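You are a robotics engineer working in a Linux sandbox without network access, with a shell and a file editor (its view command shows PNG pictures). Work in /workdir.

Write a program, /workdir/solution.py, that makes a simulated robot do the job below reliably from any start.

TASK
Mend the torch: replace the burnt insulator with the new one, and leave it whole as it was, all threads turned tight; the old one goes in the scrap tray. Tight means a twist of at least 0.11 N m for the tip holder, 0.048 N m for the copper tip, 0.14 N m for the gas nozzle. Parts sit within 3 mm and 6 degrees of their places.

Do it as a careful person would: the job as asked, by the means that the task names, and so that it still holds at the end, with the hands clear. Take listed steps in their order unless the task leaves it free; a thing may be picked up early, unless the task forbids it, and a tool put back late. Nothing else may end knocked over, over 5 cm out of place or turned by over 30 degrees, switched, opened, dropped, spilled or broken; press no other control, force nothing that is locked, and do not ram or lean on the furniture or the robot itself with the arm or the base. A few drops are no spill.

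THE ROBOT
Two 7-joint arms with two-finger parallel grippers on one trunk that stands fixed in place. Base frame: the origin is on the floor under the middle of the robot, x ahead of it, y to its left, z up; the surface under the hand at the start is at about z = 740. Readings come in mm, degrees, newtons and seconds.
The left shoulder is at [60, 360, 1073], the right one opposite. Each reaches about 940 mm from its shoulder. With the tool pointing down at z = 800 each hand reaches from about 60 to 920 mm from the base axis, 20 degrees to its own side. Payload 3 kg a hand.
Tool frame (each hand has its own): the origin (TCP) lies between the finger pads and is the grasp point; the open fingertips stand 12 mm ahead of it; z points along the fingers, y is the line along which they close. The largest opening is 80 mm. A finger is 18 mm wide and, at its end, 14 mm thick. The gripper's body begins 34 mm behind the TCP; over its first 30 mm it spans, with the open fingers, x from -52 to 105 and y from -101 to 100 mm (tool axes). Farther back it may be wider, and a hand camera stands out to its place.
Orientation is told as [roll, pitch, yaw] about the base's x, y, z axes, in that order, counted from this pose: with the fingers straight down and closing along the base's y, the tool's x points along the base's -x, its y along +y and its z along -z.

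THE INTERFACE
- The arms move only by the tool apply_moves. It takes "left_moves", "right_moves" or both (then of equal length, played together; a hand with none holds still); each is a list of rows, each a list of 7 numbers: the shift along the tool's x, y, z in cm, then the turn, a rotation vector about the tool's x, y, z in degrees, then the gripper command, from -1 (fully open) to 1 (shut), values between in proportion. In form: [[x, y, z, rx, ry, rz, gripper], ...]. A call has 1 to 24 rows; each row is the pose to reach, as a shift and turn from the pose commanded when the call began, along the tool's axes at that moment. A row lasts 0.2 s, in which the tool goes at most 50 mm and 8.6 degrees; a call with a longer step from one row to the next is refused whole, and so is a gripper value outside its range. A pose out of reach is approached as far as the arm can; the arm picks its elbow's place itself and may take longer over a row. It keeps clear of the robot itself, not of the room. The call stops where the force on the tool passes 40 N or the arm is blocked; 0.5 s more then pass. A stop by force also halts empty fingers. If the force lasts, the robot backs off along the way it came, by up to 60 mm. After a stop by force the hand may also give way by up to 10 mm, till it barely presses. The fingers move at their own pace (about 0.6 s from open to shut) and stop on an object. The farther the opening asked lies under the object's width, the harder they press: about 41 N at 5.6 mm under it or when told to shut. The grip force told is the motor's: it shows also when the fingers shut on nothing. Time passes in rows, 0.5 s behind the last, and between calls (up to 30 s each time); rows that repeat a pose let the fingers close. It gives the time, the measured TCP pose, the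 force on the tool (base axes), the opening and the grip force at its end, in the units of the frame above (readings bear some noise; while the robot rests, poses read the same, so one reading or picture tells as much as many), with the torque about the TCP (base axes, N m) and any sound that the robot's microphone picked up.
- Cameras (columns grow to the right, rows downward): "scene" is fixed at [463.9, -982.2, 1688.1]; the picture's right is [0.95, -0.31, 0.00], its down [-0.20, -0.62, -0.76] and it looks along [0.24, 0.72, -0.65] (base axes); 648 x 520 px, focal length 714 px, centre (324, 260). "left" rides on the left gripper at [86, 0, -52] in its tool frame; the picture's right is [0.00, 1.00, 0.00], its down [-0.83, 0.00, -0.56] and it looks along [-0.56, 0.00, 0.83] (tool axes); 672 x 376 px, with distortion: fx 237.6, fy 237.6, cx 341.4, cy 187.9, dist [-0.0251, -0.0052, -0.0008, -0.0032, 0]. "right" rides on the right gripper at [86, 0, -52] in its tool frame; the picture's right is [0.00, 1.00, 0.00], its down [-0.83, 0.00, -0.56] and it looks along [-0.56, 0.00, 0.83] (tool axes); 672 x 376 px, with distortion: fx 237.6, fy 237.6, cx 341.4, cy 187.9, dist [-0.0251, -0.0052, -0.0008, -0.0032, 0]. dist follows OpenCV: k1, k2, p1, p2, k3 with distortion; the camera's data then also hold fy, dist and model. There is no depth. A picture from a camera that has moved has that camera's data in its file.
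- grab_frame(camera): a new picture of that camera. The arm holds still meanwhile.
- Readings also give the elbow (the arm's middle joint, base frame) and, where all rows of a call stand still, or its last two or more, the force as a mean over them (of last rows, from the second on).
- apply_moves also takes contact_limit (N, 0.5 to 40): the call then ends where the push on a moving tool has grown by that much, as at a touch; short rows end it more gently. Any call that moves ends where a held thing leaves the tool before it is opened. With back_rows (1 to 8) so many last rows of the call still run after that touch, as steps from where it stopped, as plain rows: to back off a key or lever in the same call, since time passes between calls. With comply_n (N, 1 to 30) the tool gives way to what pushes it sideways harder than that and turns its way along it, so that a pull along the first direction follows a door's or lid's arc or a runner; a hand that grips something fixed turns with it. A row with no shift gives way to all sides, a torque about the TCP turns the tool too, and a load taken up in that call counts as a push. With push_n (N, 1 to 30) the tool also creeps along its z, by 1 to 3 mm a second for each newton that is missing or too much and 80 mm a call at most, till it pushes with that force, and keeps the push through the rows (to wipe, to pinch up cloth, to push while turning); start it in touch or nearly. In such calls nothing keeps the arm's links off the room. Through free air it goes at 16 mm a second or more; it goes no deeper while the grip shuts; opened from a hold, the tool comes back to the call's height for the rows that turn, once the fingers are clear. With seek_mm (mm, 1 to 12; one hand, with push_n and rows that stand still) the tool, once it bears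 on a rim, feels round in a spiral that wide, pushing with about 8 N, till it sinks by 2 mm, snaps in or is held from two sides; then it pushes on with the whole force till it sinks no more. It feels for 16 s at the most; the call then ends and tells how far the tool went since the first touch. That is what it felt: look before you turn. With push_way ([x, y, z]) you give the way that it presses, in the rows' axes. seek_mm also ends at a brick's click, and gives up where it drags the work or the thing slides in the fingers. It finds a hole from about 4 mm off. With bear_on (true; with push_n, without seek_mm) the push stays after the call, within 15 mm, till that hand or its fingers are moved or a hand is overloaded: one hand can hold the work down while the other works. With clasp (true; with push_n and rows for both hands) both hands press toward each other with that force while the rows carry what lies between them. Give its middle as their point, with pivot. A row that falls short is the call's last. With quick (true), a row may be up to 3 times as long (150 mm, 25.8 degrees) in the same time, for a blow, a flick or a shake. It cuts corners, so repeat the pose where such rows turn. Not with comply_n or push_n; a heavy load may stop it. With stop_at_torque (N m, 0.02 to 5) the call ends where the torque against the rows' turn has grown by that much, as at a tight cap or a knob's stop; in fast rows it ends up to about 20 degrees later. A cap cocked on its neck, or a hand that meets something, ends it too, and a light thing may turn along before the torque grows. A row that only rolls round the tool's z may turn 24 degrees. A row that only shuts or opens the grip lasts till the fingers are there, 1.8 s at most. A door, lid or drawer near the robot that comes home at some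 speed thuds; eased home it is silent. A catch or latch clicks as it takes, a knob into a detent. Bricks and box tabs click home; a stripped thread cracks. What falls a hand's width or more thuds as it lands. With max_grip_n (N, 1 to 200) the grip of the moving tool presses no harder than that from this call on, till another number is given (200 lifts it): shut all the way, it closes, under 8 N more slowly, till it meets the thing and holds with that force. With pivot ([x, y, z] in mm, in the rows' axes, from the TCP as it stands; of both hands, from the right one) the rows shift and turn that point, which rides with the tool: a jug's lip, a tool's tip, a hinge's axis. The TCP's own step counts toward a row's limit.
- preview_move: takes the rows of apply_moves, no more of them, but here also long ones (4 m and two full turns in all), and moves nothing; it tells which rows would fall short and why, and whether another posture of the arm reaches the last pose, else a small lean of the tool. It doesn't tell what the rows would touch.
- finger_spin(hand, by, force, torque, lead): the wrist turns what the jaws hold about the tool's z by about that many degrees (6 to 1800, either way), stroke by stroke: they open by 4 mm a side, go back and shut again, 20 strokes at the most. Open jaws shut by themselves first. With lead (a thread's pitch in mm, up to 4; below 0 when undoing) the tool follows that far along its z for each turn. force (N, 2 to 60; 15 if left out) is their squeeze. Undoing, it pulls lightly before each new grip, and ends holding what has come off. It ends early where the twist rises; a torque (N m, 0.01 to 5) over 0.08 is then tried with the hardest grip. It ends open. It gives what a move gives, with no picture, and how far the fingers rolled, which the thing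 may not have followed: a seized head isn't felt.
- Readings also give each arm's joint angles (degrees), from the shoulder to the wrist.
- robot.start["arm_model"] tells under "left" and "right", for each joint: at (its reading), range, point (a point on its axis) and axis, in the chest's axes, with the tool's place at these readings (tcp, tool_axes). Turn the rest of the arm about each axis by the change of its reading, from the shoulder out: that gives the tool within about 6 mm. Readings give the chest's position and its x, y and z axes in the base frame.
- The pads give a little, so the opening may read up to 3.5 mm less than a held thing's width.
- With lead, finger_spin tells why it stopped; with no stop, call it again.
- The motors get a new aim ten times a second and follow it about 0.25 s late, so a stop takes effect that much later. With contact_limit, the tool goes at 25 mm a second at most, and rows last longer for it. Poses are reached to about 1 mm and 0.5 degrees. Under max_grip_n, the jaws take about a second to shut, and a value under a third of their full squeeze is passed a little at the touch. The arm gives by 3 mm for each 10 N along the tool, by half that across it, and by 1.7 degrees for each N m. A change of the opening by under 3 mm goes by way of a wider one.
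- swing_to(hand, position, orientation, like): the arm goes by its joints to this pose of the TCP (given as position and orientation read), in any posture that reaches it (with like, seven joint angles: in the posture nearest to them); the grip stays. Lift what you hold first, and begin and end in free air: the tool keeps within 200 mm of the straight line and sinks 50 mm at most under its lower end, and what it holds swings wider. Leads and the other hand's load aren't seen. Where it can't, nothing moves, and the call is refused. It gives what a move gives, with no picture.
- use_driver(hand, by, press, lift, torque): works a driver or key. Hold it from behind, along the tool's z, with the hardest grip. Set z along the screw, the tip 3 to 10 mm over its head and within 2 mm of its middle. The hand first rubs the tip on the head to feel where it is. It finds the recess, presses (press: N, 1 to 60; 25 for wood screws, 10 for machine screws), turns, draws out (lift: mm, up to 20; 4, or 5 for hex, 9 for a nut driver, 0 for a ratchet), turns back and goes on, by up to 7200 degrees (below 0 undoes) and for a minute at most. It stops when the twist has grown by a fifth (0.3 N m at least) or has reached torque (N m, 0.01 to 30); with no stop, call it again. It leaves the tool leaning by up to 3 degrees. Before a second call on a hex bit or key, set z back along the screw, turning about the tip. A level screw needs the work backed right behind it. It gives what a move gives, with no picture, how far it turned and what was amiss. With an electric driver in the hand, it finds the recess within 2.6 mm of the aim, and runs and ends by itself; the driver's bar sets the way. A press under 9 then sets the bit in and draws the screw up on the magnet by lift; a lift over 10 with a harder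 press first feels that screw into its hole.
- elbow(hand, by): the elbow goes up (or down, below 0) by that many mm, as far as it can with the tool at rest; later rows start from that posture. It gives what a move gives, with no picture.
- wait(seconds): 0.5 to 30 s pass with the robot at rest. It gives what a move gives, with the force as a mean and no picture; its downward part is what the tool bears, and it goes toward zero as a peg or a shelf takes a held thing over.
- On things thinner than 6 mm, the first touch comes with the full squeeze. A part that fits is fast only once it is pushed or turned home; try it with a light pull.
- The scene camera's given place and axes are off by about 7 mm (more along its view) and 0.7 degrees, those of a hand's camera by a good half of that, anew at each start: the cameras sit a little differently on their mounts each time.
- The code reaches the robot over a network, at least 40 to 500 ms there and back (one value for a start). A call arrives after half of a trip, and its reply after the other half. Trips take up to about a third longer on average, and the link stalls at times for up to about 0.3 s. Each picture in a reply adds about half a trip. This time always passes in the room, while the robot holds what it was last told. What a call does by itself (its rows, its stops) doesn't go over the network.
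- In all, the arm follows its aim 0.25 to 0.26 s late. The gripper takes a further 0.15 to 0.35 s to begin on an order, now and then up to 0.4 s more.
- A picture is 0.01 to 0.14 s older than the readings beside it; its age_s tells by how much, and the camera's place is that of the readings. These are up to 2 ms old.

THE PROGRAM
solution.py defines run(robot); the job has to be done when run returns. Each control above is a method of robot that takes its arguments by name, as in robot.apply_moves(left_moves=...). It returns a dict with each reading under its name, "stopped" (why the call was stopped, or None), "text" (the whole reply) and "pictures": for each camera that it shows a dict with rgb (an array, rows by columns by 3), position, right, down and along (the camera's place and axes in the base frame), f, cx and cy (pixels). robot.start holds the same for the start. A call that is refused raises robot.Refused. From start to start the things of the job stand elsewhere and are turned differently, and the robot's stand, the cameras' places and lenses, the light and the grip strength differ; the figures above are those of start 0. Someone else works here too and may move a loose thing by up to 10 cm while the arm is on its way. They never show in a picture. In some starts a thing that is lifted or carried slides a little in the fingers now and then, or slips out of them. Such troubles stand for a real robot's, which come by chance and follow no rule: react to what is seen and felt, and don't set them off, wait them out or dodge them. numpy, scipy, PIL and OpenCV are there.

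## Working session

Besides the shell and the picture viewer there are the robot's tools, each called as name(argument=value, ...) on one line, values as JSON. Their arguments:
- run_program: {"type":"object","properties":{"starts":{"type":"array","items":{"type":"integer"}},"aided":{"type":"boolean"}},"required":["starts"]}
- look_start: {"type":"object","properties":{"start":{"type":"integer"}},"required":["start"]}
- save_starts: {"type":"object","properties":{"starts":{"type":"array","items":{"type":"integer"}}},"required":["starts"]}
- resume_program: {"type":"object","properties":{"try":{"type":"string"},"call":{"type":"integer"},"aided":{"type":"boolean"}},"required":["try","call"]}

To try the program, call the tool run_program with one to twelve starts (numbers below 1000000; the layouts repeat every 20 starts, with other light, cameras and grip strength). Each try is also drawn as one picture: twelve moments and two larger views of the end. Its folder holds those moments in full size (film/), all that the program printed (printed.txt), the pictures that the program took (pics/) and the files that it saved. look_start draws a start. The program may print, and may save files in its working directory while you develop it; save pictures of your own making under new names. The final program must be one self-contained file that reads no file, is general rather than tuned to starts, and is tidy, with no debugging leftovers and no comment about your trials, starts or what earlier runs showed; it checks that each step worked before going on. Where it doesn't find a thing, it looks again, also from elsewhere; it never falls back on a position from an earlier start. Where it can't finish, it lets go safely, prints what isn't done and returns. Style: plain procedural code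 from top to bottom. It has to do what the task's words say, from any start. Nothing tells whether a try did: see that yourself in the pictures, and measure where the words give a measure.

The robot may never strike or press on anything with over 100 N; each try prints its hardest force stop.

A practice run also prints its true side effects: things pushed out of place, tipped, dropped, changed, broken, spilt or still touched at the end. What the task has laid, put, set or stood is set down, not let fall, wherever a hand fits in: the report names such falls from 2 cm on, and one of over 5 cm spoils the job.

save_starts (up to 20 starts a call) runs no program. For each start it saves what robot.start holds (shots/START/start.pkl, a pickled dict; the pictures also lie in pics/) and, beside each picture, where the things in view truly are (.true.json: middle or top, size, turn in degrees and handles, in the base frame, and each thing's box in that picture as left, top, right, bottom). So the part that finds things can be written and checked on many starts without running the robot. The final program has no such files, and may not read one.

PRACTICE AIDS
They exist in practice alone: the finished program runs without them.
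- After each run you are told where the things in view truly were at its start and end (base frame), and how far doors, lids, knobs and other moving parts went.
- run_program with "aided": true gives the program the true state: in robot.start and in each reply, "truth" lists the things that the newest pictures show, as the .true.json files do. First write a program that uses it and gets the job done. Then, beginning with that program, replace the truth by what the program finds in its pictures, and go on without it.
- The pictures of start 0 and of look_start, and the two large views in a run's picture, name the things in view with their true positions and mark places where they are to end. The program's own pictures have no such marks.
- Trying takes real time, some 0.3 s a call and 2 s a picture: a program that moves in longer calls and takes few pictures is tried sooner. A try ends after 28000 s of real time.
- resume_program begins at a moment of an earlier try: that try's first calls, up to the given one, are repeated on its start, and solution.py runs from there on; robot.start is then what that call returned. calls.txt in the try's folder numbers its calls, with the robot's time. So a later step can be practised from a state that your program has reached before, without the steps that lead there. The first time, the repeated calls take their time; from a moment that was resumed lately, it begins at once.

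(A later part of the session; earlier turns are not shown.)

View /tmp/m0.png

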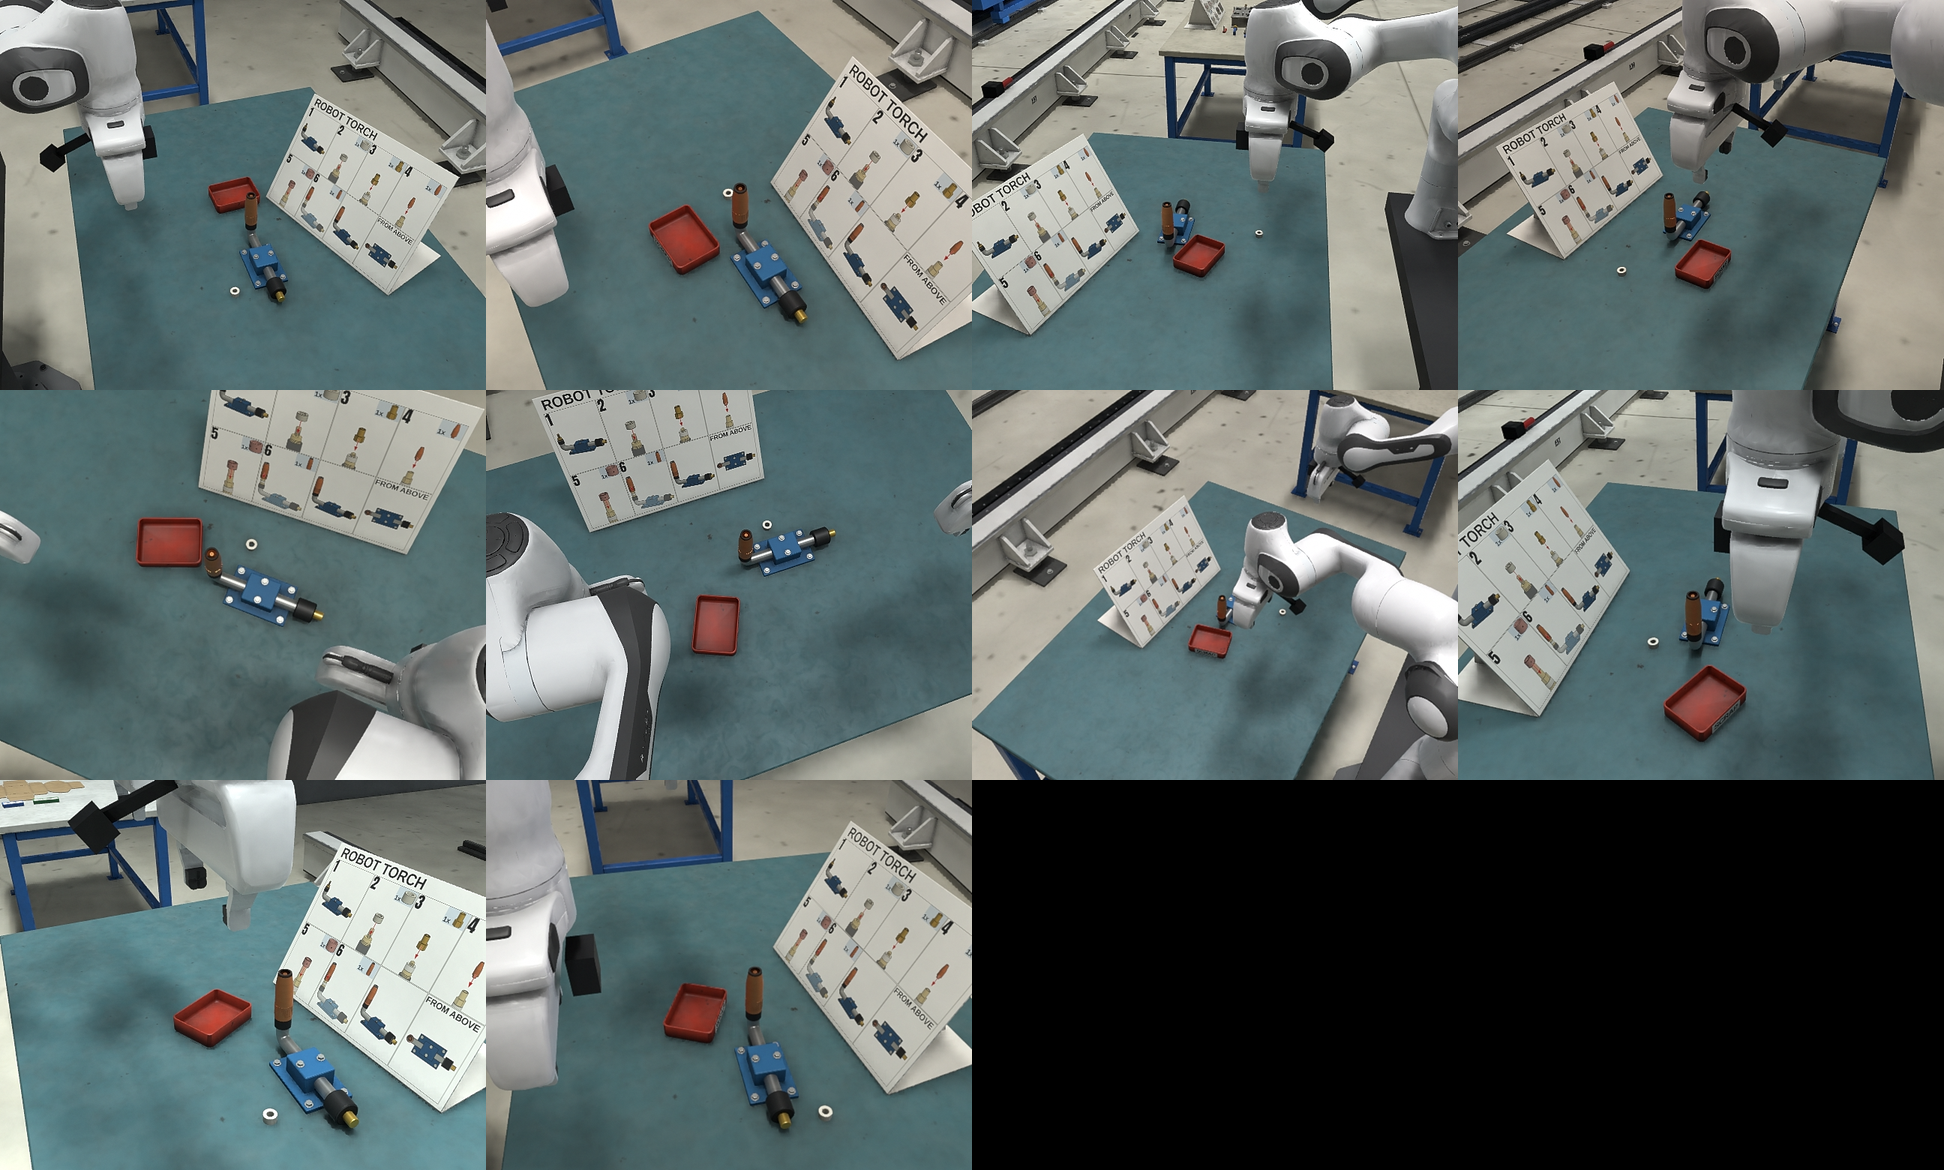

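View /tmp/m1.png

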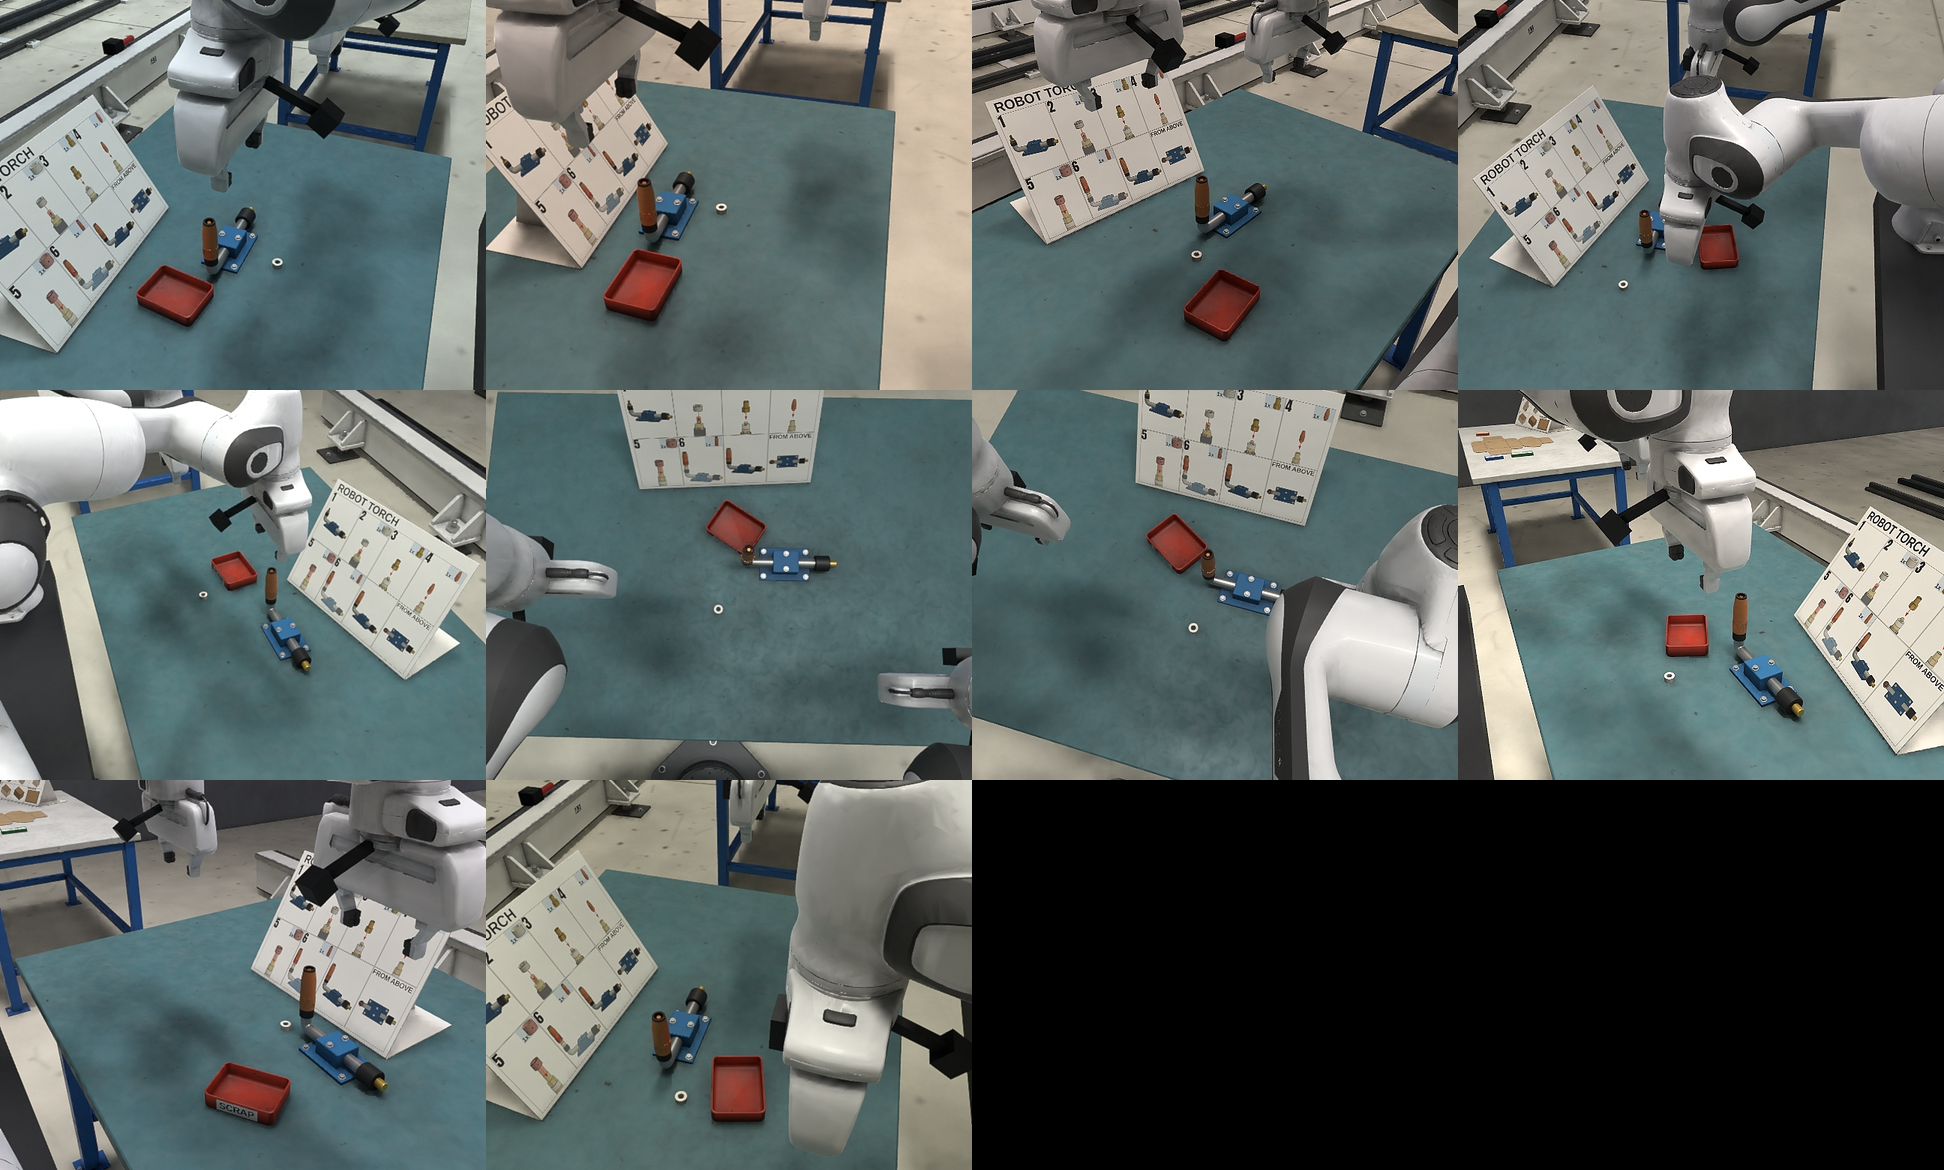

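```bash
cd /workdir; python3 -c "
import pickle,json
names={}
for i in range(20):
    T={}
    for c in ['scene','left','right']:
        for t in json.load(open(f'shots/{i}/pics/000_{c}.true.json'))['things']:
            T[t['name']]=t; names[t['name']]=t
    print(i,{k:(tuple(int(a) for a in v.get('centre',v.get('top'))[:2]),int(v['yaw'])) for k,v in T.items() if k not in('scrap tray','copper tip')})
for v in names.values(): print(v)
from PIL import Image
im=Image.open('shots/4/pics/000_scene.png').crop((260,0,648,230)).resize((388*4,230*4),Image.LANCZOS)
im2=Image.open('shots/9/pics/000_scene.png').crop((300,220,500,480)).resize((200*4,260*4),Image.LANCZOS)
W=Image.new('RGB',(388*4+800,1040));W.paste(im,(0,0));W.paste(im2,(388*4,0));W.save('/tmp/c.png')
"
```

```text
0 {'new insulator': ((674, -246), 96), 'gas nozzle': ((760, -100), -90), 'scrap': ((766, 59), -178)}
1 {'new insulator': ((841, 0), 108), 'gas nozzle': ((810, -100), -90), 'scrap': ((713, -59), -86)}
2 {'new insulator': ((535, -206), 121), 'gas nozzle': ((760, -100), -90), 'scrap': ((676, -79), 70)}
3 {'new insulator': ((864, 39), 17), 'gas nozzle': ((810, -100), -90), 'scrap': ((702, -58), -94)}
4 {'new insulator': ((794, -89), 56), 'gas nozzle': ((710, -50), -90), 'scrap': ((739, 54), 112)}
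5 {'new insulator': ((832, -80), 92), 'gas nozzle': ((760, 0), -90), 'scrap': ((647, 103), -24)}
6 {'new insulator': ((567, -151), 29), 'gas nozzle': ((710, 0), -90), 'scrap': ((708, 74), -166)}
7 {'new insulator': ((794, 43), -142), 'gas nozzle': ((710, 50), -90), 'scrap': ((662, 165), -118)}
8 {'new insulator': ((669, -236), 54), 'gas nozzle': ((760, -100), -90), 'scrap': ((681, 12), -153)}
9 {'new insulator': ((829, -189), 105), 'gas nozzle': ((760, 0), -90), 'scrap': ((669, 62), 65)}
10 {'new insulator': ((554, -133), 167), 'gas nozzle': ((660, -50), -90), 'scrap': ((700, 24), -6)}
11 {'new insulator': ((669, -184), 126), 'gas nozzle': ((760, -50), -90), 'scrap': ((733, 47), 87)}
12 {'new insulator': ((576, 104), -116), 'gas nozzle': ((610, 50), -90), 'scrap': ((452, 168), 99)}
13 {'new insulator': ((737, -1), -120), 'gas nozzle': ((710, -100), -90), 'scrap': ((553, -159), -72), 'leaflet': ((932, -190), -104)}
14 {'new insulator': ((523, 176), -168), 'gas nozzle': ((660, 50), -90), 'scrap': ((630, 233), -86), 'leaflet': ((897, -28), -76)}
15 {'new insulator': ((648, -36), 90), 'gas nozzle': ((760, -100), -90), 'scrap': ((842, -73), -123)}
16 {'new insulator': ((597, -99), -41), 'gas nozzle': ((710, -100), -90), 'scrap': ((775, -5), -122)}
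17 {'new insulator': ((501, -104), -55), 'gas nozzle': ((660, -100), -90), 'scrap': ((588, -1), -115)}
18 {'new insulator': ((642, 90), 48), 'gas nozzle': ((660, 50), -90), 'scrap': ((468, -44), -56), 'leaflet': ((821, 126), -87)}
19 {'new insulator': ((664, 97), -13), 'gas nozzle': ((710, 50), -90), 'scrap': ((574, 57), 106)}
{'name': 'new insulator', 'centre': [664.0, 97.0, 746.0], 'size': [21.0, 20.0, 12.0], 'yaw': -13.0, 'tilt': 0, 'foot_top_z': [740.0, 752.0], 'box': [555, 103, 573, 118]}
{'name': 'gas nozzle', 'centre': [710.0, 50.0, 847.0], 'size': [29.0, 29.0, 83.0], 'yaw': -90.0, 'tilt': 0, 'foot_top_z': [806.0, 889.0], 'box': [539, 143, 604, 188]}
{'name': 'scrap', 'top': [574.0, 57.0, 744.0], 'size': [114.0, 84.0], 'yaw': 106.0}
{'name': 'scrap tray', 'centre': [574.0, 57.0, 755.0], 'size': [120.0, 90.0, 30.0], 'yaw': 106.0, 'tilt': 0, 'foot_top_z': [740.0, 770.0], 'box': [519, -6, 635, 98]}
{'name': 'copper tip', 'centre': [760.0, -100.0, 870.0], 'size': [12.0, 12.0, 33.0], 'yaw': -90.0, 'tilt': 0, 'foot_top_z': [853.0, 886.0]}
{'name': 'leaflet', 'centre': [821.0, 126.0, 873.0], 'size': [420.0, 193.0, 265.0], 'yaw': -87.0, 'tilt': 0, 'foot_top_z': [740.0, 1005.0], 'box': [402, 193, 662, 360]}
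```

View /tmp/c.png

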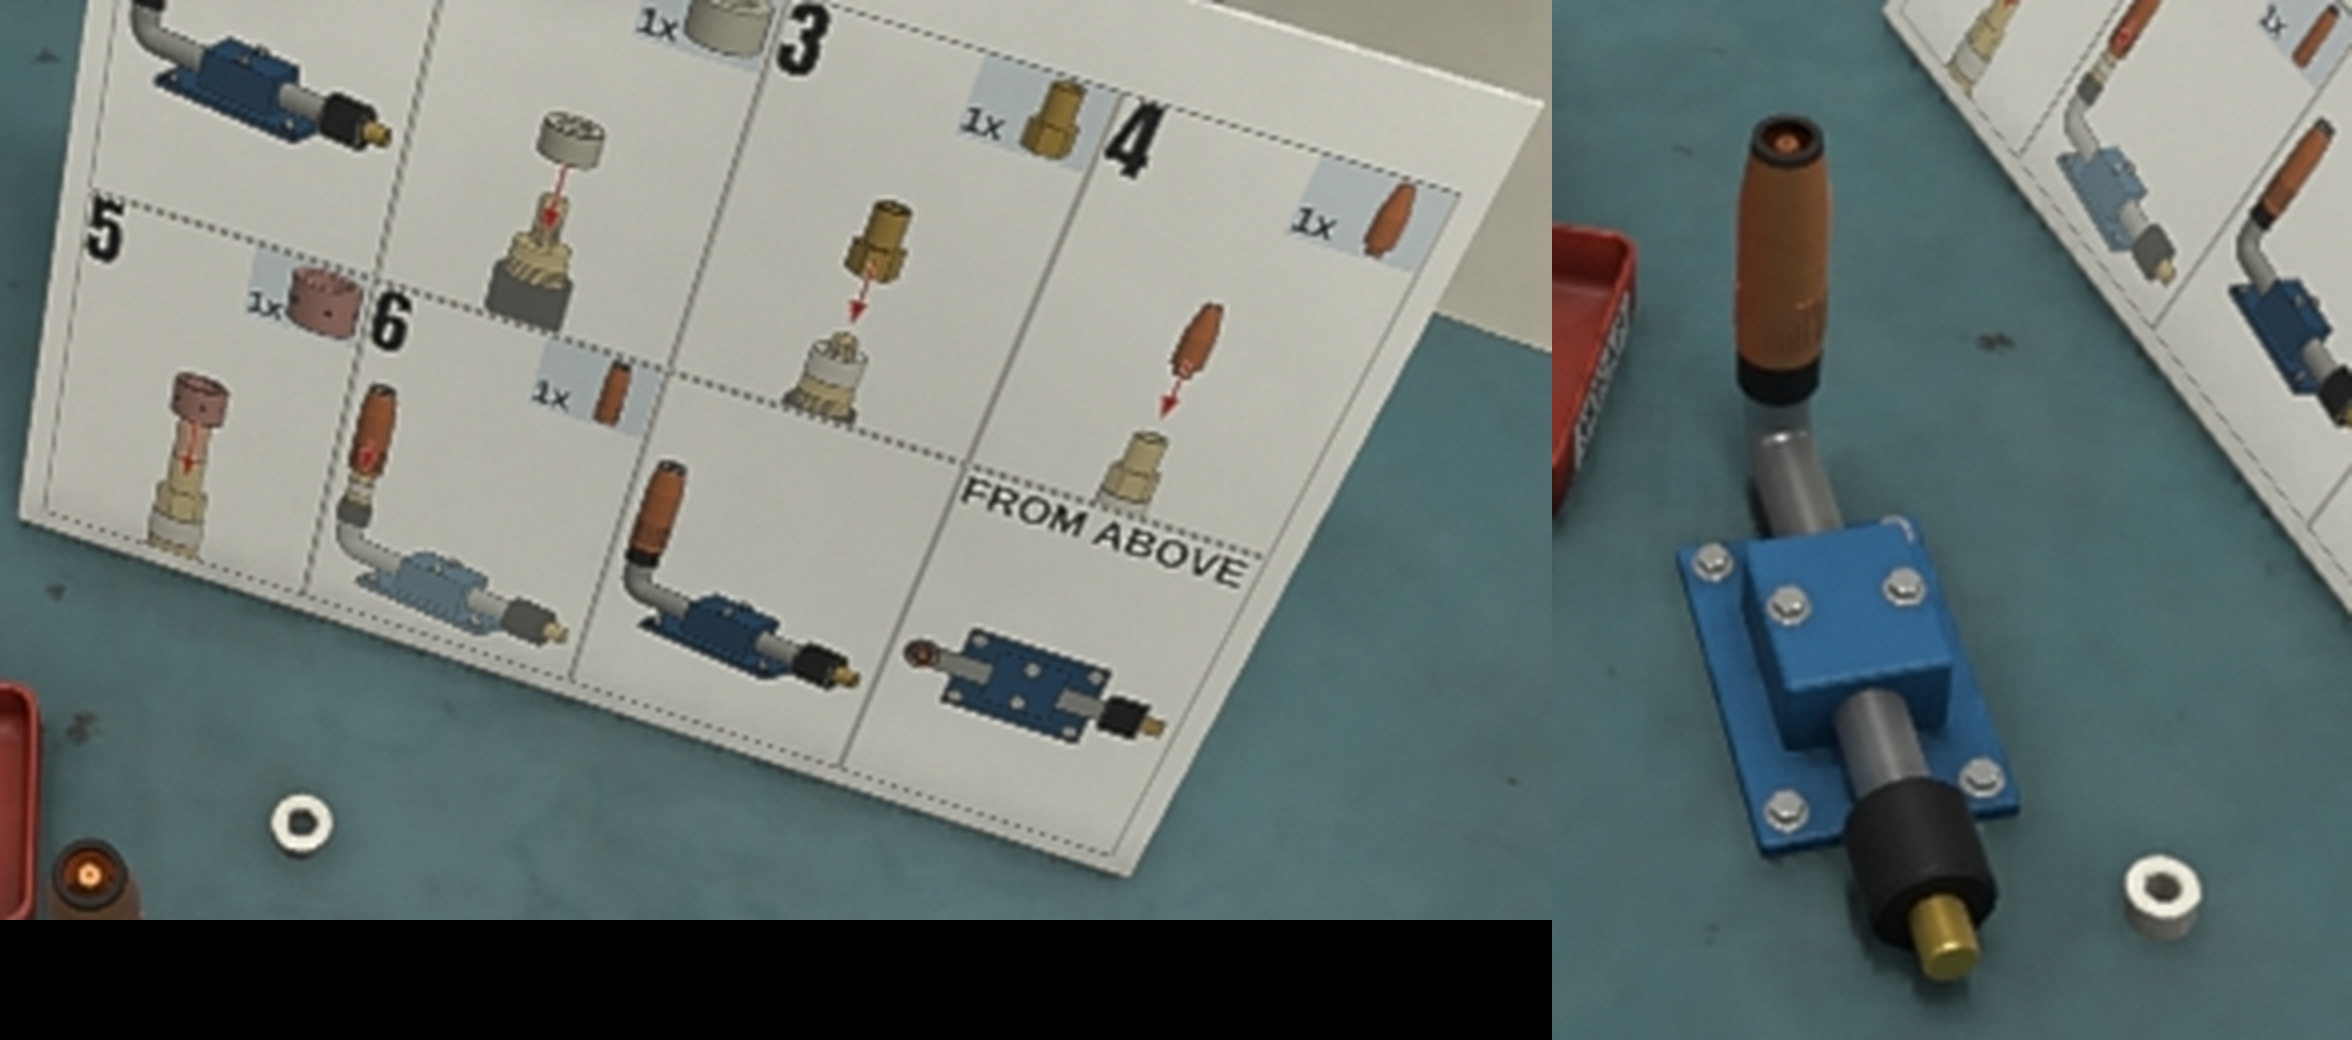

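```bash
mkdir -p /workdir/dev; cd /workdir/dev; cat > lib0.py <<'EOF'
import numpy as np, cv2, json, pickle
from scipy.spatial.transform import Rotation as Rot
R0 = np.diag([-1.0, 1.0, -1.0])
S = {}
def rot(rpy): return Rot.from_euler('xyz', rpy, degrees=True).as_matrix() @ R0
def note(r, tag=''):
    S['r'] = r
    h = S['h']
    extra = [l for l in r['text'].split('\n') if not l.startswith(('left_', 'right_', 'chest', 'time'))]
    print(tag, 't', r.get('time'), 'p', r.get(h+'_position'), r.get(h+'_orientation'), 'F', r.get(h+'_ft_force'), 'T', r.get(h+'_wrist_torque'), 'op', r.get(h+'_opening'), r.get(h+'_finger_force'), 'stop', r['stopped'], extra, list(r.get('pictures', {})))
    return r
def pose():
    r, h = S['r'], S['h']
    return np.array(r[h+'_position']), rot(r[h+'_orientation'])
def g_of(w): return float(np.clip(1 - w / 40.0, -1, 1))
def go(p, R=None, g=None, step=40, hold=0, tag='go', **kw):
    robot, h = S['robot'], S['h']
    if g is not None: S['g'] = g
    while True:
        p0, Ra = pose()
        Rb = Ra if R is None else R
        d = Ra.T @ (np.array(p, float) - p0)
        w = Rot.from_matrix(Ra.T @ Rb).as_rotvec(degrees=True)
        n = max(1, int(np.ceil(max(np.linalg.norm(d) / step, np.linalg.norm(w) / 8))))
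        m = min(n, 24 - hold)
        rows = [[*(d * k / n / 10), *(w * k / n), S['g']] for k in range(1, m + 1)]
        rows += [rows[-1]] * hold
        r = note(robot.apply_moves(**{h + '_moves': [[float(x) for x in a] for a in rows]}, **kw), tag)
        if m == n or r['stopped']: return r
def grip(g, n=1, **kw):
    S['g'] = g
    return note(S['robot'].apply_moves(**{S['h'] + '_moves': [[0, 0, 0, 0, 0, 0, g]] * n}, **kw), 'grip')
def snap(cam=None):
    r = S['robot'].grab_frame(camera=cam or S['h'])
    if 'truth' in r: print('truth', r['truth'])
    return r
def begin(robot, h, g):
    S.update(robot=robot, h=h, r=robot.start, g=g)
EOF
cat > e1.py <<'EOF'
def run(robot):
    begin(robot, 'right', -1)
    print(robot.start['truth'])
    go([600, -100, 1000], rot([0,0,0]))
    r = snap(); print(r.keys()); print(r['text'])
    go([760, -100, 930])
    go([760, -100, 930], rot([0,0,0]))
    snap()
    go([760, -100, 870], rot([0,0,0]), g=g_of(45))
    go([760, -100, 870], rot([0,0,0]))
    snap()
    r = note(robot.finger_spin(hand='right', by=-360, lead=-1.5), 'spin')
    print(r['text'])
    snap(); snap('scene')
EOF
cat lib0.py e1.py > ../solution.py
```

```text
(no output)
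```

run_program(starts=[0], aided=true)

```text
start 0: the program ran to its end; ended at 42 s after 11 calls; force stops 0; side effects: none; picture: runs/002_start0/film.png
truly, at the start (base frame, mm): new insulator middle [674.0, -246.0, 746.0], turned 96.0 degrees; gas nozzle middle [760.0, -100.0, 847.0], turned -90.0 degrees; scrap top [766.0, 59.0, 744.0], turned -178.0 degrees; scrap tray middle [766.0, 59.0, 755.0], turned -178.0 degrees
truly, at the end (base frame, mm): new insulator middle [674.0, -246.0, 746.0], turned 96.0 degrees; gas nozzle middle [760.0, -100.0, 849.0], turned -109.0 degrees; scrap top [766.0, 59.0, 744.0], turned -178.0 degrees; scrap tray middle [766.0, 59.0, 755.0], turned -178.0 degrees; leaflet middle [1011.0, -127.0, 873.0], turned -70.0 degrees
0, 90.0, 30.0], 'yaw': -178.0, 'tilt': 0, 'foot_top_z': [740.0, 770.0]}, {'name': 'leaflet', 'centre': [1011.0, -127.0, 873.0], 'size': [420.0, 193.0, 265.0], 'yaw': -70.0, 'tilt': 0, 'foot_top_z': [740.0, 1005.0]}]
spin t 41.5 p [759.8, -99.8, 871.0] [-0.1, 0.3, 178.7] F [0.4, -0.3, 0.4] T [-0.02, -0.02, 0.03] op 45.3 0.1 stop None ['fingers rolled: -360.0', 'strokes: 4'] []
time: 41.5
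left_position: [509.7, 103.6, 1076.9]
left_orientation: [0.0, 0.0, 0.0]
left_ft_force: [0.0, 0.0, 0.3]
left_mean force: [0.09, -0.27, 0.0]
left_wrist_torque: [0.04, 0.0, -0.02]
left_opening: 79.9
left_finger_force: 0.0
left_joint angles: [24.1, -5.3, 5.5, 123.9, 0.6, 61.4, 29.2]
left_elbow: [103.1, 331.2, 1395.9]
right_position: [759.8, -99.8, 871.0]
right_orientation: [-0.1, 0.3, 178.7]
right_ft_force: [0.4, -0.3, 0.4]
right_mean force: [0.19, -0.09, -0.12]
right_wrist_torque: [-0.02, -0.02, 0.03]
right_opening: 45.3
right_finger_force: 0.1
right_joint angles: [-3.6, 54.9, 35.3, 73.6, -32.7, 61.2, -143.1]
right_elbow: [358.7, -331.3, 1197.7]
chest position: [-0.1, -0.0, 1072.9]
chest axes: [[1.0, 0.0, 0.0], [0.0, 1.0, 0.0], [0.0, 0.0, 1.0]]
fingers rolled: -360.0
strokes: 4
truth [{'name': 'new insulator', 'centre': [674.0, -246.0, 746.0], 'size': [21.0, 20.0, 12.0], 'yaw': 96.0, 'tilt': 0, 'foot_top_z': [740.0, 752.0]}, {'name': 'gas nozzle', 'centre': [760.0, -100.0, 849.0], 'size': [29.0, 29.0, 83.0], 'yaw': -109.0, 'tilt': 0, 'foot_top_z': [808.0, 891.0]}, {'name': 'scrap', 'top': [766.0, 59.0, 744.0], 'size': [114.0, 84.0], 'yaw': -178.0}, {'name': 'scrap tray', 'centre': [766.0, 59.0, 755.0], 'size': [120.0, 90.0, 30.0], 'yaw': -178.0, 'tilt': 0, 'foot_top_z': [740.0, 770.0]}, {'name': 'leaflet', 'centre': [1011.0, -127.0, 873.0], 'size': [420.0, 193.0, 265.0], 'yaw': -70.0, 'tilt': 0, 'foot_top_z': [740.0, 1005.0]}]
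truth [{'name': 'new insulator', 'centre': [674.0, -246.0, 746.0], 'size': [21.0, 20.0, 12.0], 'yaw': 96.0, 'tilt': 0, 'foot_top_z': [740.0, 752.0]}, {'name': 'gas nozzle', 'centre': [760.0, -100.0, 849.0], 'size': [29.0, 29.0, 83.0], 'yaw': -109.0, 'tilt': 0, 'foot_top_z': [808.0, 891.0]}, {'name': 'scrap', 'top': [766.0, 59.0, 744.0], 'size': [114.0, 84.0], 'yaw': -178.0}, {'name': 'scrap tray', 'centre': [766.0, 59.0, 755.0], 'size': [120.0, 90.0, 30.0], 'yaw': -178.0, 'tilt': 0, 'foot_top_z': [740.0, 770.0]}, {'name': 'leaflet', 'centre': [1011.0, -127.0, 873.0], 'size': [420.0, 193.0, 265.0], 'yaw': -70.0, 'tilt': 0, 'foot_top_z': [740.0, 1005.0]}]
```

```bash
cd /workdir/runs/002_start0; ls . pics film; cat calls.txt; cut -c1-260 printed.txt | head -30
```

```text
.:
calls.txt
film
film.png
pics
printed.txt
solution.py

film:
00_0s.png
01_0s.png
02_6s.png
03_6s.png
04_6s.png
05_41s.png
06_41s.png
07_42s.png
08_42s.png
09_42s.png
10_42s.png
11_42s.png

pics:
000_left.json
000_left.png
000_right.json
000_right.png
000_scene.json
000_scene.png
002_right.json
002_right.png
005_right.json
005_right.png
009_right.json
009_right.png
012_right.json
012_right.png
013_scene.json
013_scene.png
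1 2.2 s apply_moves
2 2.3 s grab_frame
3 4.0 s apply_moves
4 4.8 s apply_moves
5 4.9 s grab_frame
6 5.9 s apply_moves
7 6.7 s apply_moves
8 6.8 s grab_frame
9 41.5 s finger_spin
10 41.6 s grab_frame
11 41.8 s grab_frame
[{'name': 'new insulator', 'centre': [674.0, -246.0, 746.0], 'size': [21.0, 20.0, 12.0], 'yaw': 96.0, 'tilt': 0, 'foot_top_z': [740.0, 752.0]}, {'name': 'gas nozzle', 'centre': [760.0, -100.0, 847.0], 'size': [29.0, 29.0, 83.0], 'yaw': -90.0, 'tilt': 0, 'foot_
go t 2.2 p [603.3, -96.5, 999.8] [-0.1, 0.1, 0.0] F [0.1, -0.5, 0.7] T [0.02, -0.02, -0.02] op 79.9 0.1 stop None ["right joints allow a turn about the tool's z of: [90.0, -270.0]"] []
truth [{'name': 'new insulator', 'centre': [674.0, -246.0, 746.0], 'size': [21.0, 20.0, 12.0], 'yaw': 96.0, 'tilt': 0, 'foot_top_z': [740.0, 752.0]}, {'name': 'gas nozzle', 'centre': [760.0, -100.0, 847.0], 'size': [29.0, 29.0, 83.0], 'yaw': -90.0, 'tilt': 0, 
dict_keys(['stopped', 'text', 'taken', 'truth', 'pictures'])
taken
go t 4.0 p [759.8, -103.8, 932.7] [0.0, 0.2, 0.1] F [0.4, 1.5, 0.4] T [-0.02, 0.01, 0.0] op 79.9 0.0 stop None ["right joints allow a turn about the tool's z of: [100.0, -250.0]"] []
go t 4.8 p [760.1, -100.5, 929.3] [0.0, 0.0, 0.0] F [0.1, 0.3, 0.6] T [0.01, 0.0, 0.0] op 79.9 0.1 stop None ["right joints allow a turn about the tool's z of: [100.0, -250.0]"] []
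truth [{'name': 'new insulator', 'centre': [674.0, -246.0, 746.0], 'size': [21.0, 20.0, 12.0], 'yaw': 96.0, 'tilt': 0, 'foot_top_z': [740.0, 752.0]}, {'name': 'copper tip', 'centre': [760.0, -100.0, 870.0], 'size': [12.0, 12.0, 33.0], 'yaw': -90.0, 'tilt': 0, 
go t 5.9 p [756.8, -98.3, 870.2] [0.0, 0.0, 0.0] F [0.0, 1.2, -0.5] T [0.03, 0.0, 0.0] op 44.9 0.1 stop None ["right joints allow a turn about the tool's z of: [110.0, -250.0]"] []
go t 6.7 p [759.6, -100.4, 868.6] [0.0, 0.0, 0.0] F [-0.3, 0.0, 0.4] T [0.03, -0.01, 0.01] op 44.9 0.1 stop None ["right joints allow a turn about the tool's z of: [110.0, -250.0]"] []
truth [{'name': 'new insulator', 'centre': [674.0, -246.0, 746.0], 'size': [21.0, 20.0, 12.0], 'yaw': 96.0, 'tilt': 0, 'foot_top_z': [740.0, 752.0]}, {'name': 'copper tip', 'centre': [760.0, -100.0, 870.0], 'size': [12.0, 12.0, 33.0], 'yaw': -90.0, 'tilt': 0, 
spin t 41.5 p [759.8, -99.8, 871.0] [-0.1, 0.3, 178.7] F [0.4, -0.3, 0.4] T [-0.02, -0.02, 0.03] op 45.3 0.1 stop None ['fingers rolled: -360.0', 'strokes: 4'] []
time: 41.5
left_position: [509.7, 103.6, 1076.9]
left_orientation: [0.0, 0.0, 0.0]
left_ft_force: [0.0, 0.0, 0.3]
left_mean force: [0.09, -0.27, 0.0]
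left_wrist_torque: [0.04, 0.0, -0.02]
left_opening: 79.9
left_finger_force: 0.0
left_joint angles: [24.1, -5.3, 5.5, 123.9, 0.6, 61.4, 29.2]
left_elbow: [103.1, 331.2, 1395.9]
right_position: [759.8, -99.8, 871.0]
right_orientation: [-0.1, 0.3, 178.7]
right_ft_force: [0.4, -0.3, 0.4]
right_mean force: [0.19, -0.09, -0.12]
right_wrist_torque: [-0.02, -0.02, 0.03]
right_opening: 45.3
right_finger_force: 0.1
right_joint angles: [-3.6, 54.9, 35.3, 73.6, -32.7, 61.2, -143.1]
```

View /workdir/runs/002_start0/film.png

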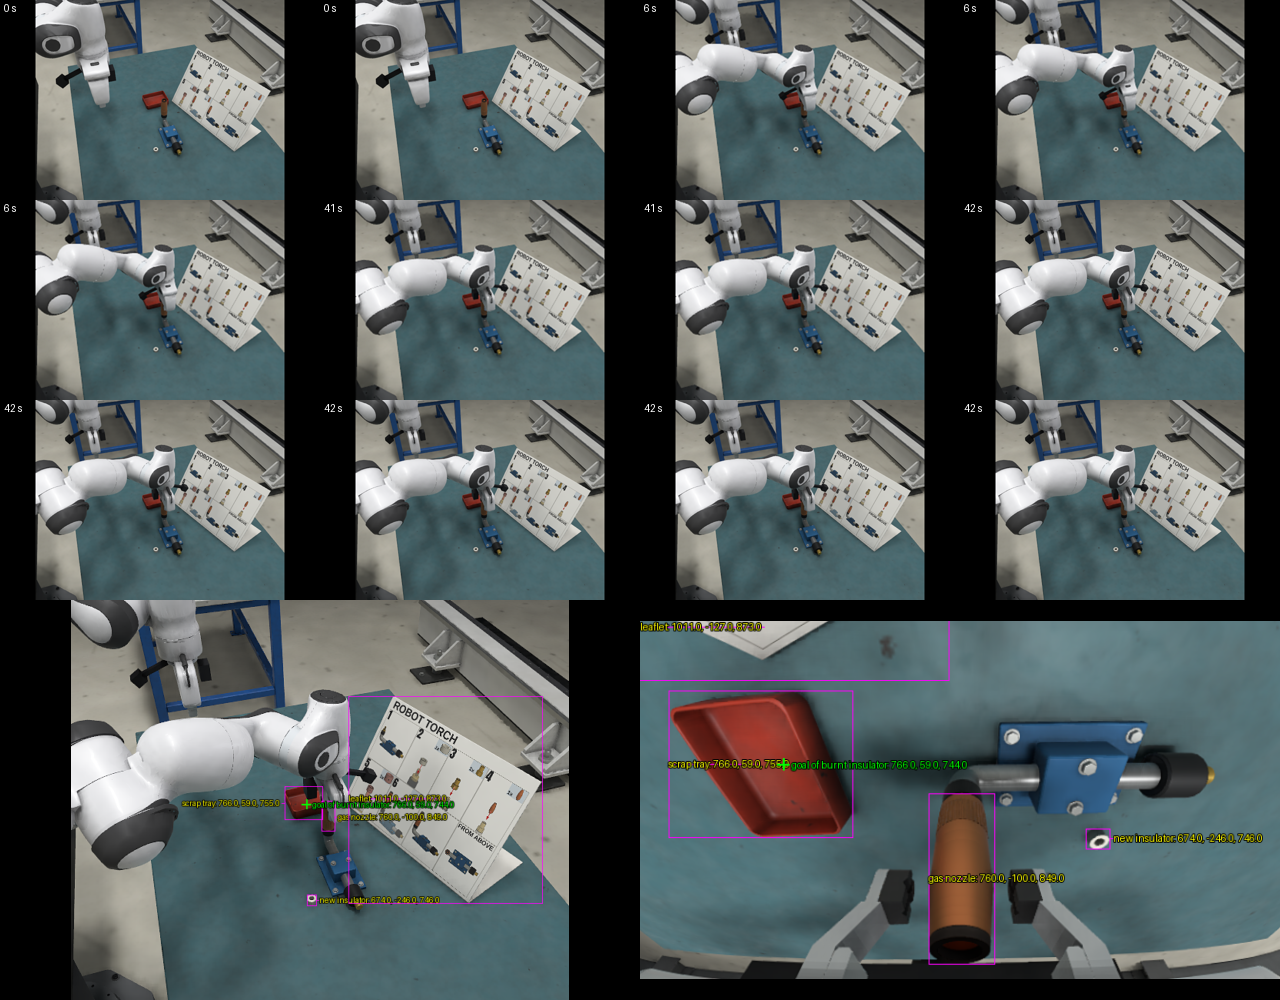

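```bash
cd /workdir/dev; sed -i "s/if 'truth' in r: print('truth', r\['truth'\])/if 'truth' in r: tr(r)/; s/if not l.startswith(('left_', 'right_', 'chest', 'time'))/if not l.startswith(('left_', 'right_', 'chest', 'time', 'right joints', 'left joints'))/" lib0.py; cat >> lib0.py <<'EOF'
def tr(r):
    print('  truth', '; '.join('%s %s y%s t%s %s' % (t['name'], t['centre'], t['yaw'], t['tilt'], t['foot_top_z']) for t in r['truth'] if t['name'] not in ('scrap', 'scrap tray', 'leaflet')))
def rows(rs, tag='rows', **kw):
    return note(S['robot'].apply_moves(**{S['h'] + '_moves': [[float(x) for x in a] for a in rs]}, **kw), tag)
EOF
cat > e2.py <<'EOF'
def run(robot):
    begin(robot, 'right', -1)
    p0,_=pose()
    print(p0)
    rows([[-3*k,3*k,3*k/2,0,0,0,-1] for k in range(1,7)], 'expect %s'%(p0+[180,180,-90]))
    note(robot.wait(seconds=0.5),'wait')
    note(robot.wait(seconds=2),'wait')
    rows([[0,0,0,0,0,0,-1]])
    rows([[0,0,0,0,0,0,-1]]*5)
    rows([[0,0.1,0,0,0,0,-1]], '+1y')
    rows([[0,0.1,0,0,0,0,-1]], '+1y')
    rows([[0,-0.1,0,0,0,0,-1]], '-1y')
    rows([[0,-0.1,0,0,0,0,-1]], '-1y')
    rows([[0,-0.03,0,0,0,0,-1]], '-.3y')
    rows([[0,-0.03,0,0,0,0,-1]], '-.3y')
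    rows([[0,0.06,0,0,0,0,-1]]*4, '+.6y')
    rows([[0,0,k,0,0,0,-1] for k in range(1,7)], '-60z')
    rows([[0,0,k,0,0,0,-1] for k in range(1,7)]+[[0,0,6,0,0,0,-1]]*4, '-60z hold')
    rows([[0,0,0,0,0,-20*k,-1] for k in range(1,7)], 'turn')
    rows([[0,0,0,0,0,20*k,-1] for k in range(1,7)]+[[0,0,0,0,0,120,-1]]*4, 'turn')
    r=robot.preview_move(right_moves=[[-30,0,0,0,0,0,-1]]); print(r)
EOF
cat lib0.py e2.py > ../solution.py
```

```text
(no output)
```

run_program(starts=[0])

```text
start 0: the program ran to its end; ended at 25 s after 17 calls; force stops 0; side effects: none; picture: runs/003_start0/film.png
truly, at the start (base frame, mm): new insulator middle [674.0, -246.0, 746.0], turned 96.0 degrees; gas nozzle middle [760.0, -100.0, 847.0], turned -90.0 degrees; scrap top [766.0, 59.0, 744.0], turned -178.0 degrees; scrap tray middle [766.0, 59.0, 755.0], turned -178.0 degrees
truly, at the end (base frame, mm): new insulator middle [674.0, -246.0, 746.0], turned 96.0 degrees; gas nozzle middle [760.0, -100.0, 847.0], turned -90.0 degrees; scrap top [766.0, 59.0, 744.0], turned -178.0 degrees; scrap tray middle [766.0, 59.0, 755.0], turned -178.0 degrees; leaflet middle [1011.0, -127.0, 873.0], turned -70.0 degrees
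[ 482.5 -314.9 1169.9]
expect [ 662.5 -134.9 1079.9] t 2.5 p [664.5, -133.8, 1078.9] [0.0, 0.0, 0.0] F [0.2, -0.4, 0.4] T [0.0, -0.01, -0.02] op 79.9 0.1 stop None [] []
wait t 3.6 p [664.4, -133.6, 1078.8] [0.0, 0.0, 0.0] F [0.1, -0.3, -0.1] T [0.0, 0.01, 0.0] op 79.9 0.1 stop None [] []
wait t 6.3 p [664.4, -133.7, 1078.8] [0.0, 0.0, 0.0] F [-0.1, -0.9, 0.1] T [0.01, -0.02, 0.03] op 79.9 0.1 stop None [] []
rows t 7.8 p [664.5, -132.6, 1078.9] [0.0, 0.0, 0.0] F [-0.4, 0.0, 0.3] T [-0.01, 0.0, 0.0] op 79.9 0.1 stop None [] []
rows t 9.4 p [664.6, -132.7, 1078.9] [0.0, 0.0, 0.0] F [-0.3, -0.2, 0.3] T [0.01, 0.03, 0.0] op 79.9 0.1 stop None [] []
+1y t 10.2 p [663.5, -132.4, 1079.2] [0.0, 0.0, 0.0] F [-0.3, 1.1, -0.1] T [-0.02, 0.03, -0.01] op 79.9 0.1 stop None [] []
+1y t 11.1 p [662.9, -131.1, 1079.3] [0.0, 0.0, 0.0] F [0.8, 0.2, -0.2] T [-0.01, 0.01, 0.02] op 79.9 0.0 stop None [] []
-1y t 11.9 p [662.4, -132.8, 1080.1] [0.0, 0.0, 0.0] F [-0.1, -0.8, -0.2] T [0.02, -0.01, 0.0] op 79.9 0.1 stop None [] []
-1y t 12.7 p [663.0, -134.5, 1079.8] [0.0, 0.0, 0.0] F [0.3, 0.3, -0.9] T [-0.02, 0.01, 0.02] op 79.9 0.0 stop None [] []
-.3y t 13.5 p [662.9, -134.3, 1079.8] [0.0, 0.0, 0.0] F [-0.5, 0.9, 0.7] T [-0.04, 0.03, 0.02] op 79.9 0.0 stop None [] []
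-.3y t 14.3 p [662.5, -135.1, 1079.8] [0.0, 0.0, 0.0] F [0.3, -0.3, 0.5] T [0.04, -0.01, 0.0] op 79.9 0.1 stop None [] []
+.6y t 15.7 p [662.8, -134.6, 1079.9] [0.0, 0.0, 0.0] F [0.0, -0.2, -0.3] T [-0.01, 0.0, 0.02] op 79.9 0.0 stop None [] []
-60z t 17.5 p [662.6, -135.5, 1019.0] [0.0, 0.0, 0.0] F [0.9, 0.0, 0.5] T [0.0, -0.02, 0.01] op 79.9 0.0 stop None [] []
-60z hold t 20.1 p [663.4, -133.5, 961.0] [0.0, 0.0, 0.0] F [-0.5, 0.4, 1.0] T [-0.01, -0.01, 0.02] op 79.9 0.1 stop None [] []
turn t 21.9 p [662.0, -133.8, 960.5] [-0.1, 0.1, 120.3] F [-0.3, 0.6, -0.1] T [-0.03, 0.01, -0.04] op 79.9 0.0 stop None [] []
turn t 24.5 p [662.3, -134.8, 959.4] [0.2, -0.1, 0.1] F [-0.3, 1.3, -0.5] T [-0.02, -0.01, 0.01] op 79.9 0.1 stop None [] []
{'stopped': None, 'text': 'right hand would fall short: row 1 (row 1: the arm is stretched; short by 133.0 mm and 0.0 degrees; no clear posture reaches the last pose from here)', 'right hand would fall short': 'row 1 (row 1: the arm is stretched; short by 133.0 mm and 0.0 degrees; no clear posture reaches the last pose from here)', 'pictures': {}}
```

```bash
cd /workdir/dev; cat > lib1.py <<'EOF'
import numpy as np, cv2, json, pickle
from scipy.spatial.transform import Rotation as Rot
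R0 = np.diag([-1.0, 1.0, -1.0])
S = {}
def rot(rpy): return Rot.from_euler('xyz', rpy, degrees=True).as_matrix() @ R0
def Y(a): return rot([0,0,a])
def note(r, tag=''):
    S['r'] = r
    h = S['h']
    extra = [l for l in r['text'].split('\n') if not l.startswith(('left_', 'right_', 'chest', 'time', 'right joints', 'left joints'))]
    print(tag, 't', r.get('time'), r.get(h+'_position'), r.get(h+'_orientation'), 'F', r.get(h+'_mean force', r.get(h+'_ft_force')), 'T', r.get(h+'_wrist_torque'), 'op', r.get(h+'_opening'), r.get(h+'_finger_force'), r['stopped'] or '', extra or '')
    return r
def pose():
    r, h = S['r'], S['h']
    return np.array(r[h+'_position']), rot(r[h+'_orientation'])
def sync(): S['p'], S['R'] = pose()
def g_of(w): return float(np.clip(1 - w / 40.0, -1, 1))
def play(way, tag='', **kw):
    p0, Ra = S['p'], S['R']
    rs = [[*map(float, Ra.T @ (np.array(p) - p0) / 10), *map(float, Rot.from_matrix(Ra.T @ R).as_rotvec(degrees=True)), float(g)] for p, R, g in way]
    r = note(S['robot'].apply_moves(**{S['h'] + '_moves': rs}, **kw), tag)
    S['p'], S['R'], S['g'] = np.array(way[-1][0], float), way[-1][1], way[-1][2]
    if r['stopped'] or 'push_n' in kw or 'comply_n' in kw: sync()
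    return r
def go(p=None, R=None, g=None, step=40, turn=8, hold=0, tag='go', **kw):
    g = S['g'] if g is None else g
    p0, Ra = S['p'], S['R']
    p = p0 if p is None else np.array(p, float)
    R = Ra if R is None else R
    w = Rot.from_matrix(Ra.T @ R).as_rotvec()
    n = max(1, int(np.ceil(max(np.linalg.norm(p - p0) / step, np.degrees(np.linalg.norm(w)) / turn))))
    way = [(p0 + (p - p0) * k / n, Ra @ Rot.from_rotvec(w * k / n).as_matrix(), g) for k in range(1, n + 1)]
    way += [way[-1]] * hold
    for i in range(0, len(way), 24):
        r = play(way[i:i + 24], tag, **kw)
        if r['stopped']: break
    return r
def wiggle(amps=(2, 1.5, 1, .5), d=(1,1,1)):
    p, R, g = S['p'], S['R'], S['g']
    way = []
    for a in amps: way += [(p + a*np.array(d), R, g), (p - a*np.array(d), R, g)]
    r = play(way + [(p, R, g)], 'wig'); print('   err', np.round(pose()[0] - p, 1))
    return r
def grip(g, n=1, **kw): return play([(S['p'], S['R'], g)] * n, 'grip', **kw)
def tr(r):
    print('  truth', '; '.join('%s %s y%s t%s %s %s' % (t['name'], t['centre'], t['yaw'], t['tilt'], t['foot_top_z'], t['size']) for t in r['truth'] if t['name'] not in ('scrap', 'scrap tray', 'leaflet')))
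def snap(cam=None):
    r = S['robot'].grab_frame(camera=cam or S['h'])
    if 'truth' in r: tr(r)
    return r
def spin(**kw):
    r = note(S['robot'].finger_spin(hand=S['h'], **kw), 'spin %s' % kw); sync(); S['g'] = g_of(r[S['h']+'_opening']) if r[S['h']+'_finger_force'] < 2 else 1
    return r
def begin(robot, h, g):
    S.update(robot=robot, h=h, r=robot.start, g=g); sync()
EOF
cat > e3.py <<'EOF'
def run(robot):
    begin(robot, 'right', -1)
    go([600, -100, 1000], Y(0)); wiggle()
    go([700, -150, 950], Y(0)); wiggle((1,.5))
    go([650, -50, 950], Y(0)); wiggle((.3,.3,.3,.3))
    go([700, -100, 1000], Y(0), step=15); wiggle((.1,.1,.1,.1))
    go([760, -100, 930], hold=8)
    go([760, -100, 865], g=g_of(45), step=15); wiggle((1,.5))
    snap()
    for i in range(4):
        r = spin(by=-720, lead=-2)
        snap()
        if r['right_finger_force'] > 2: break
    go(S['p']+[0,0,90], step=10)
    snap(); snap('scene')
EOF
cat lib1.py e3.py > ../solution.py
```

```text
(no output)
```

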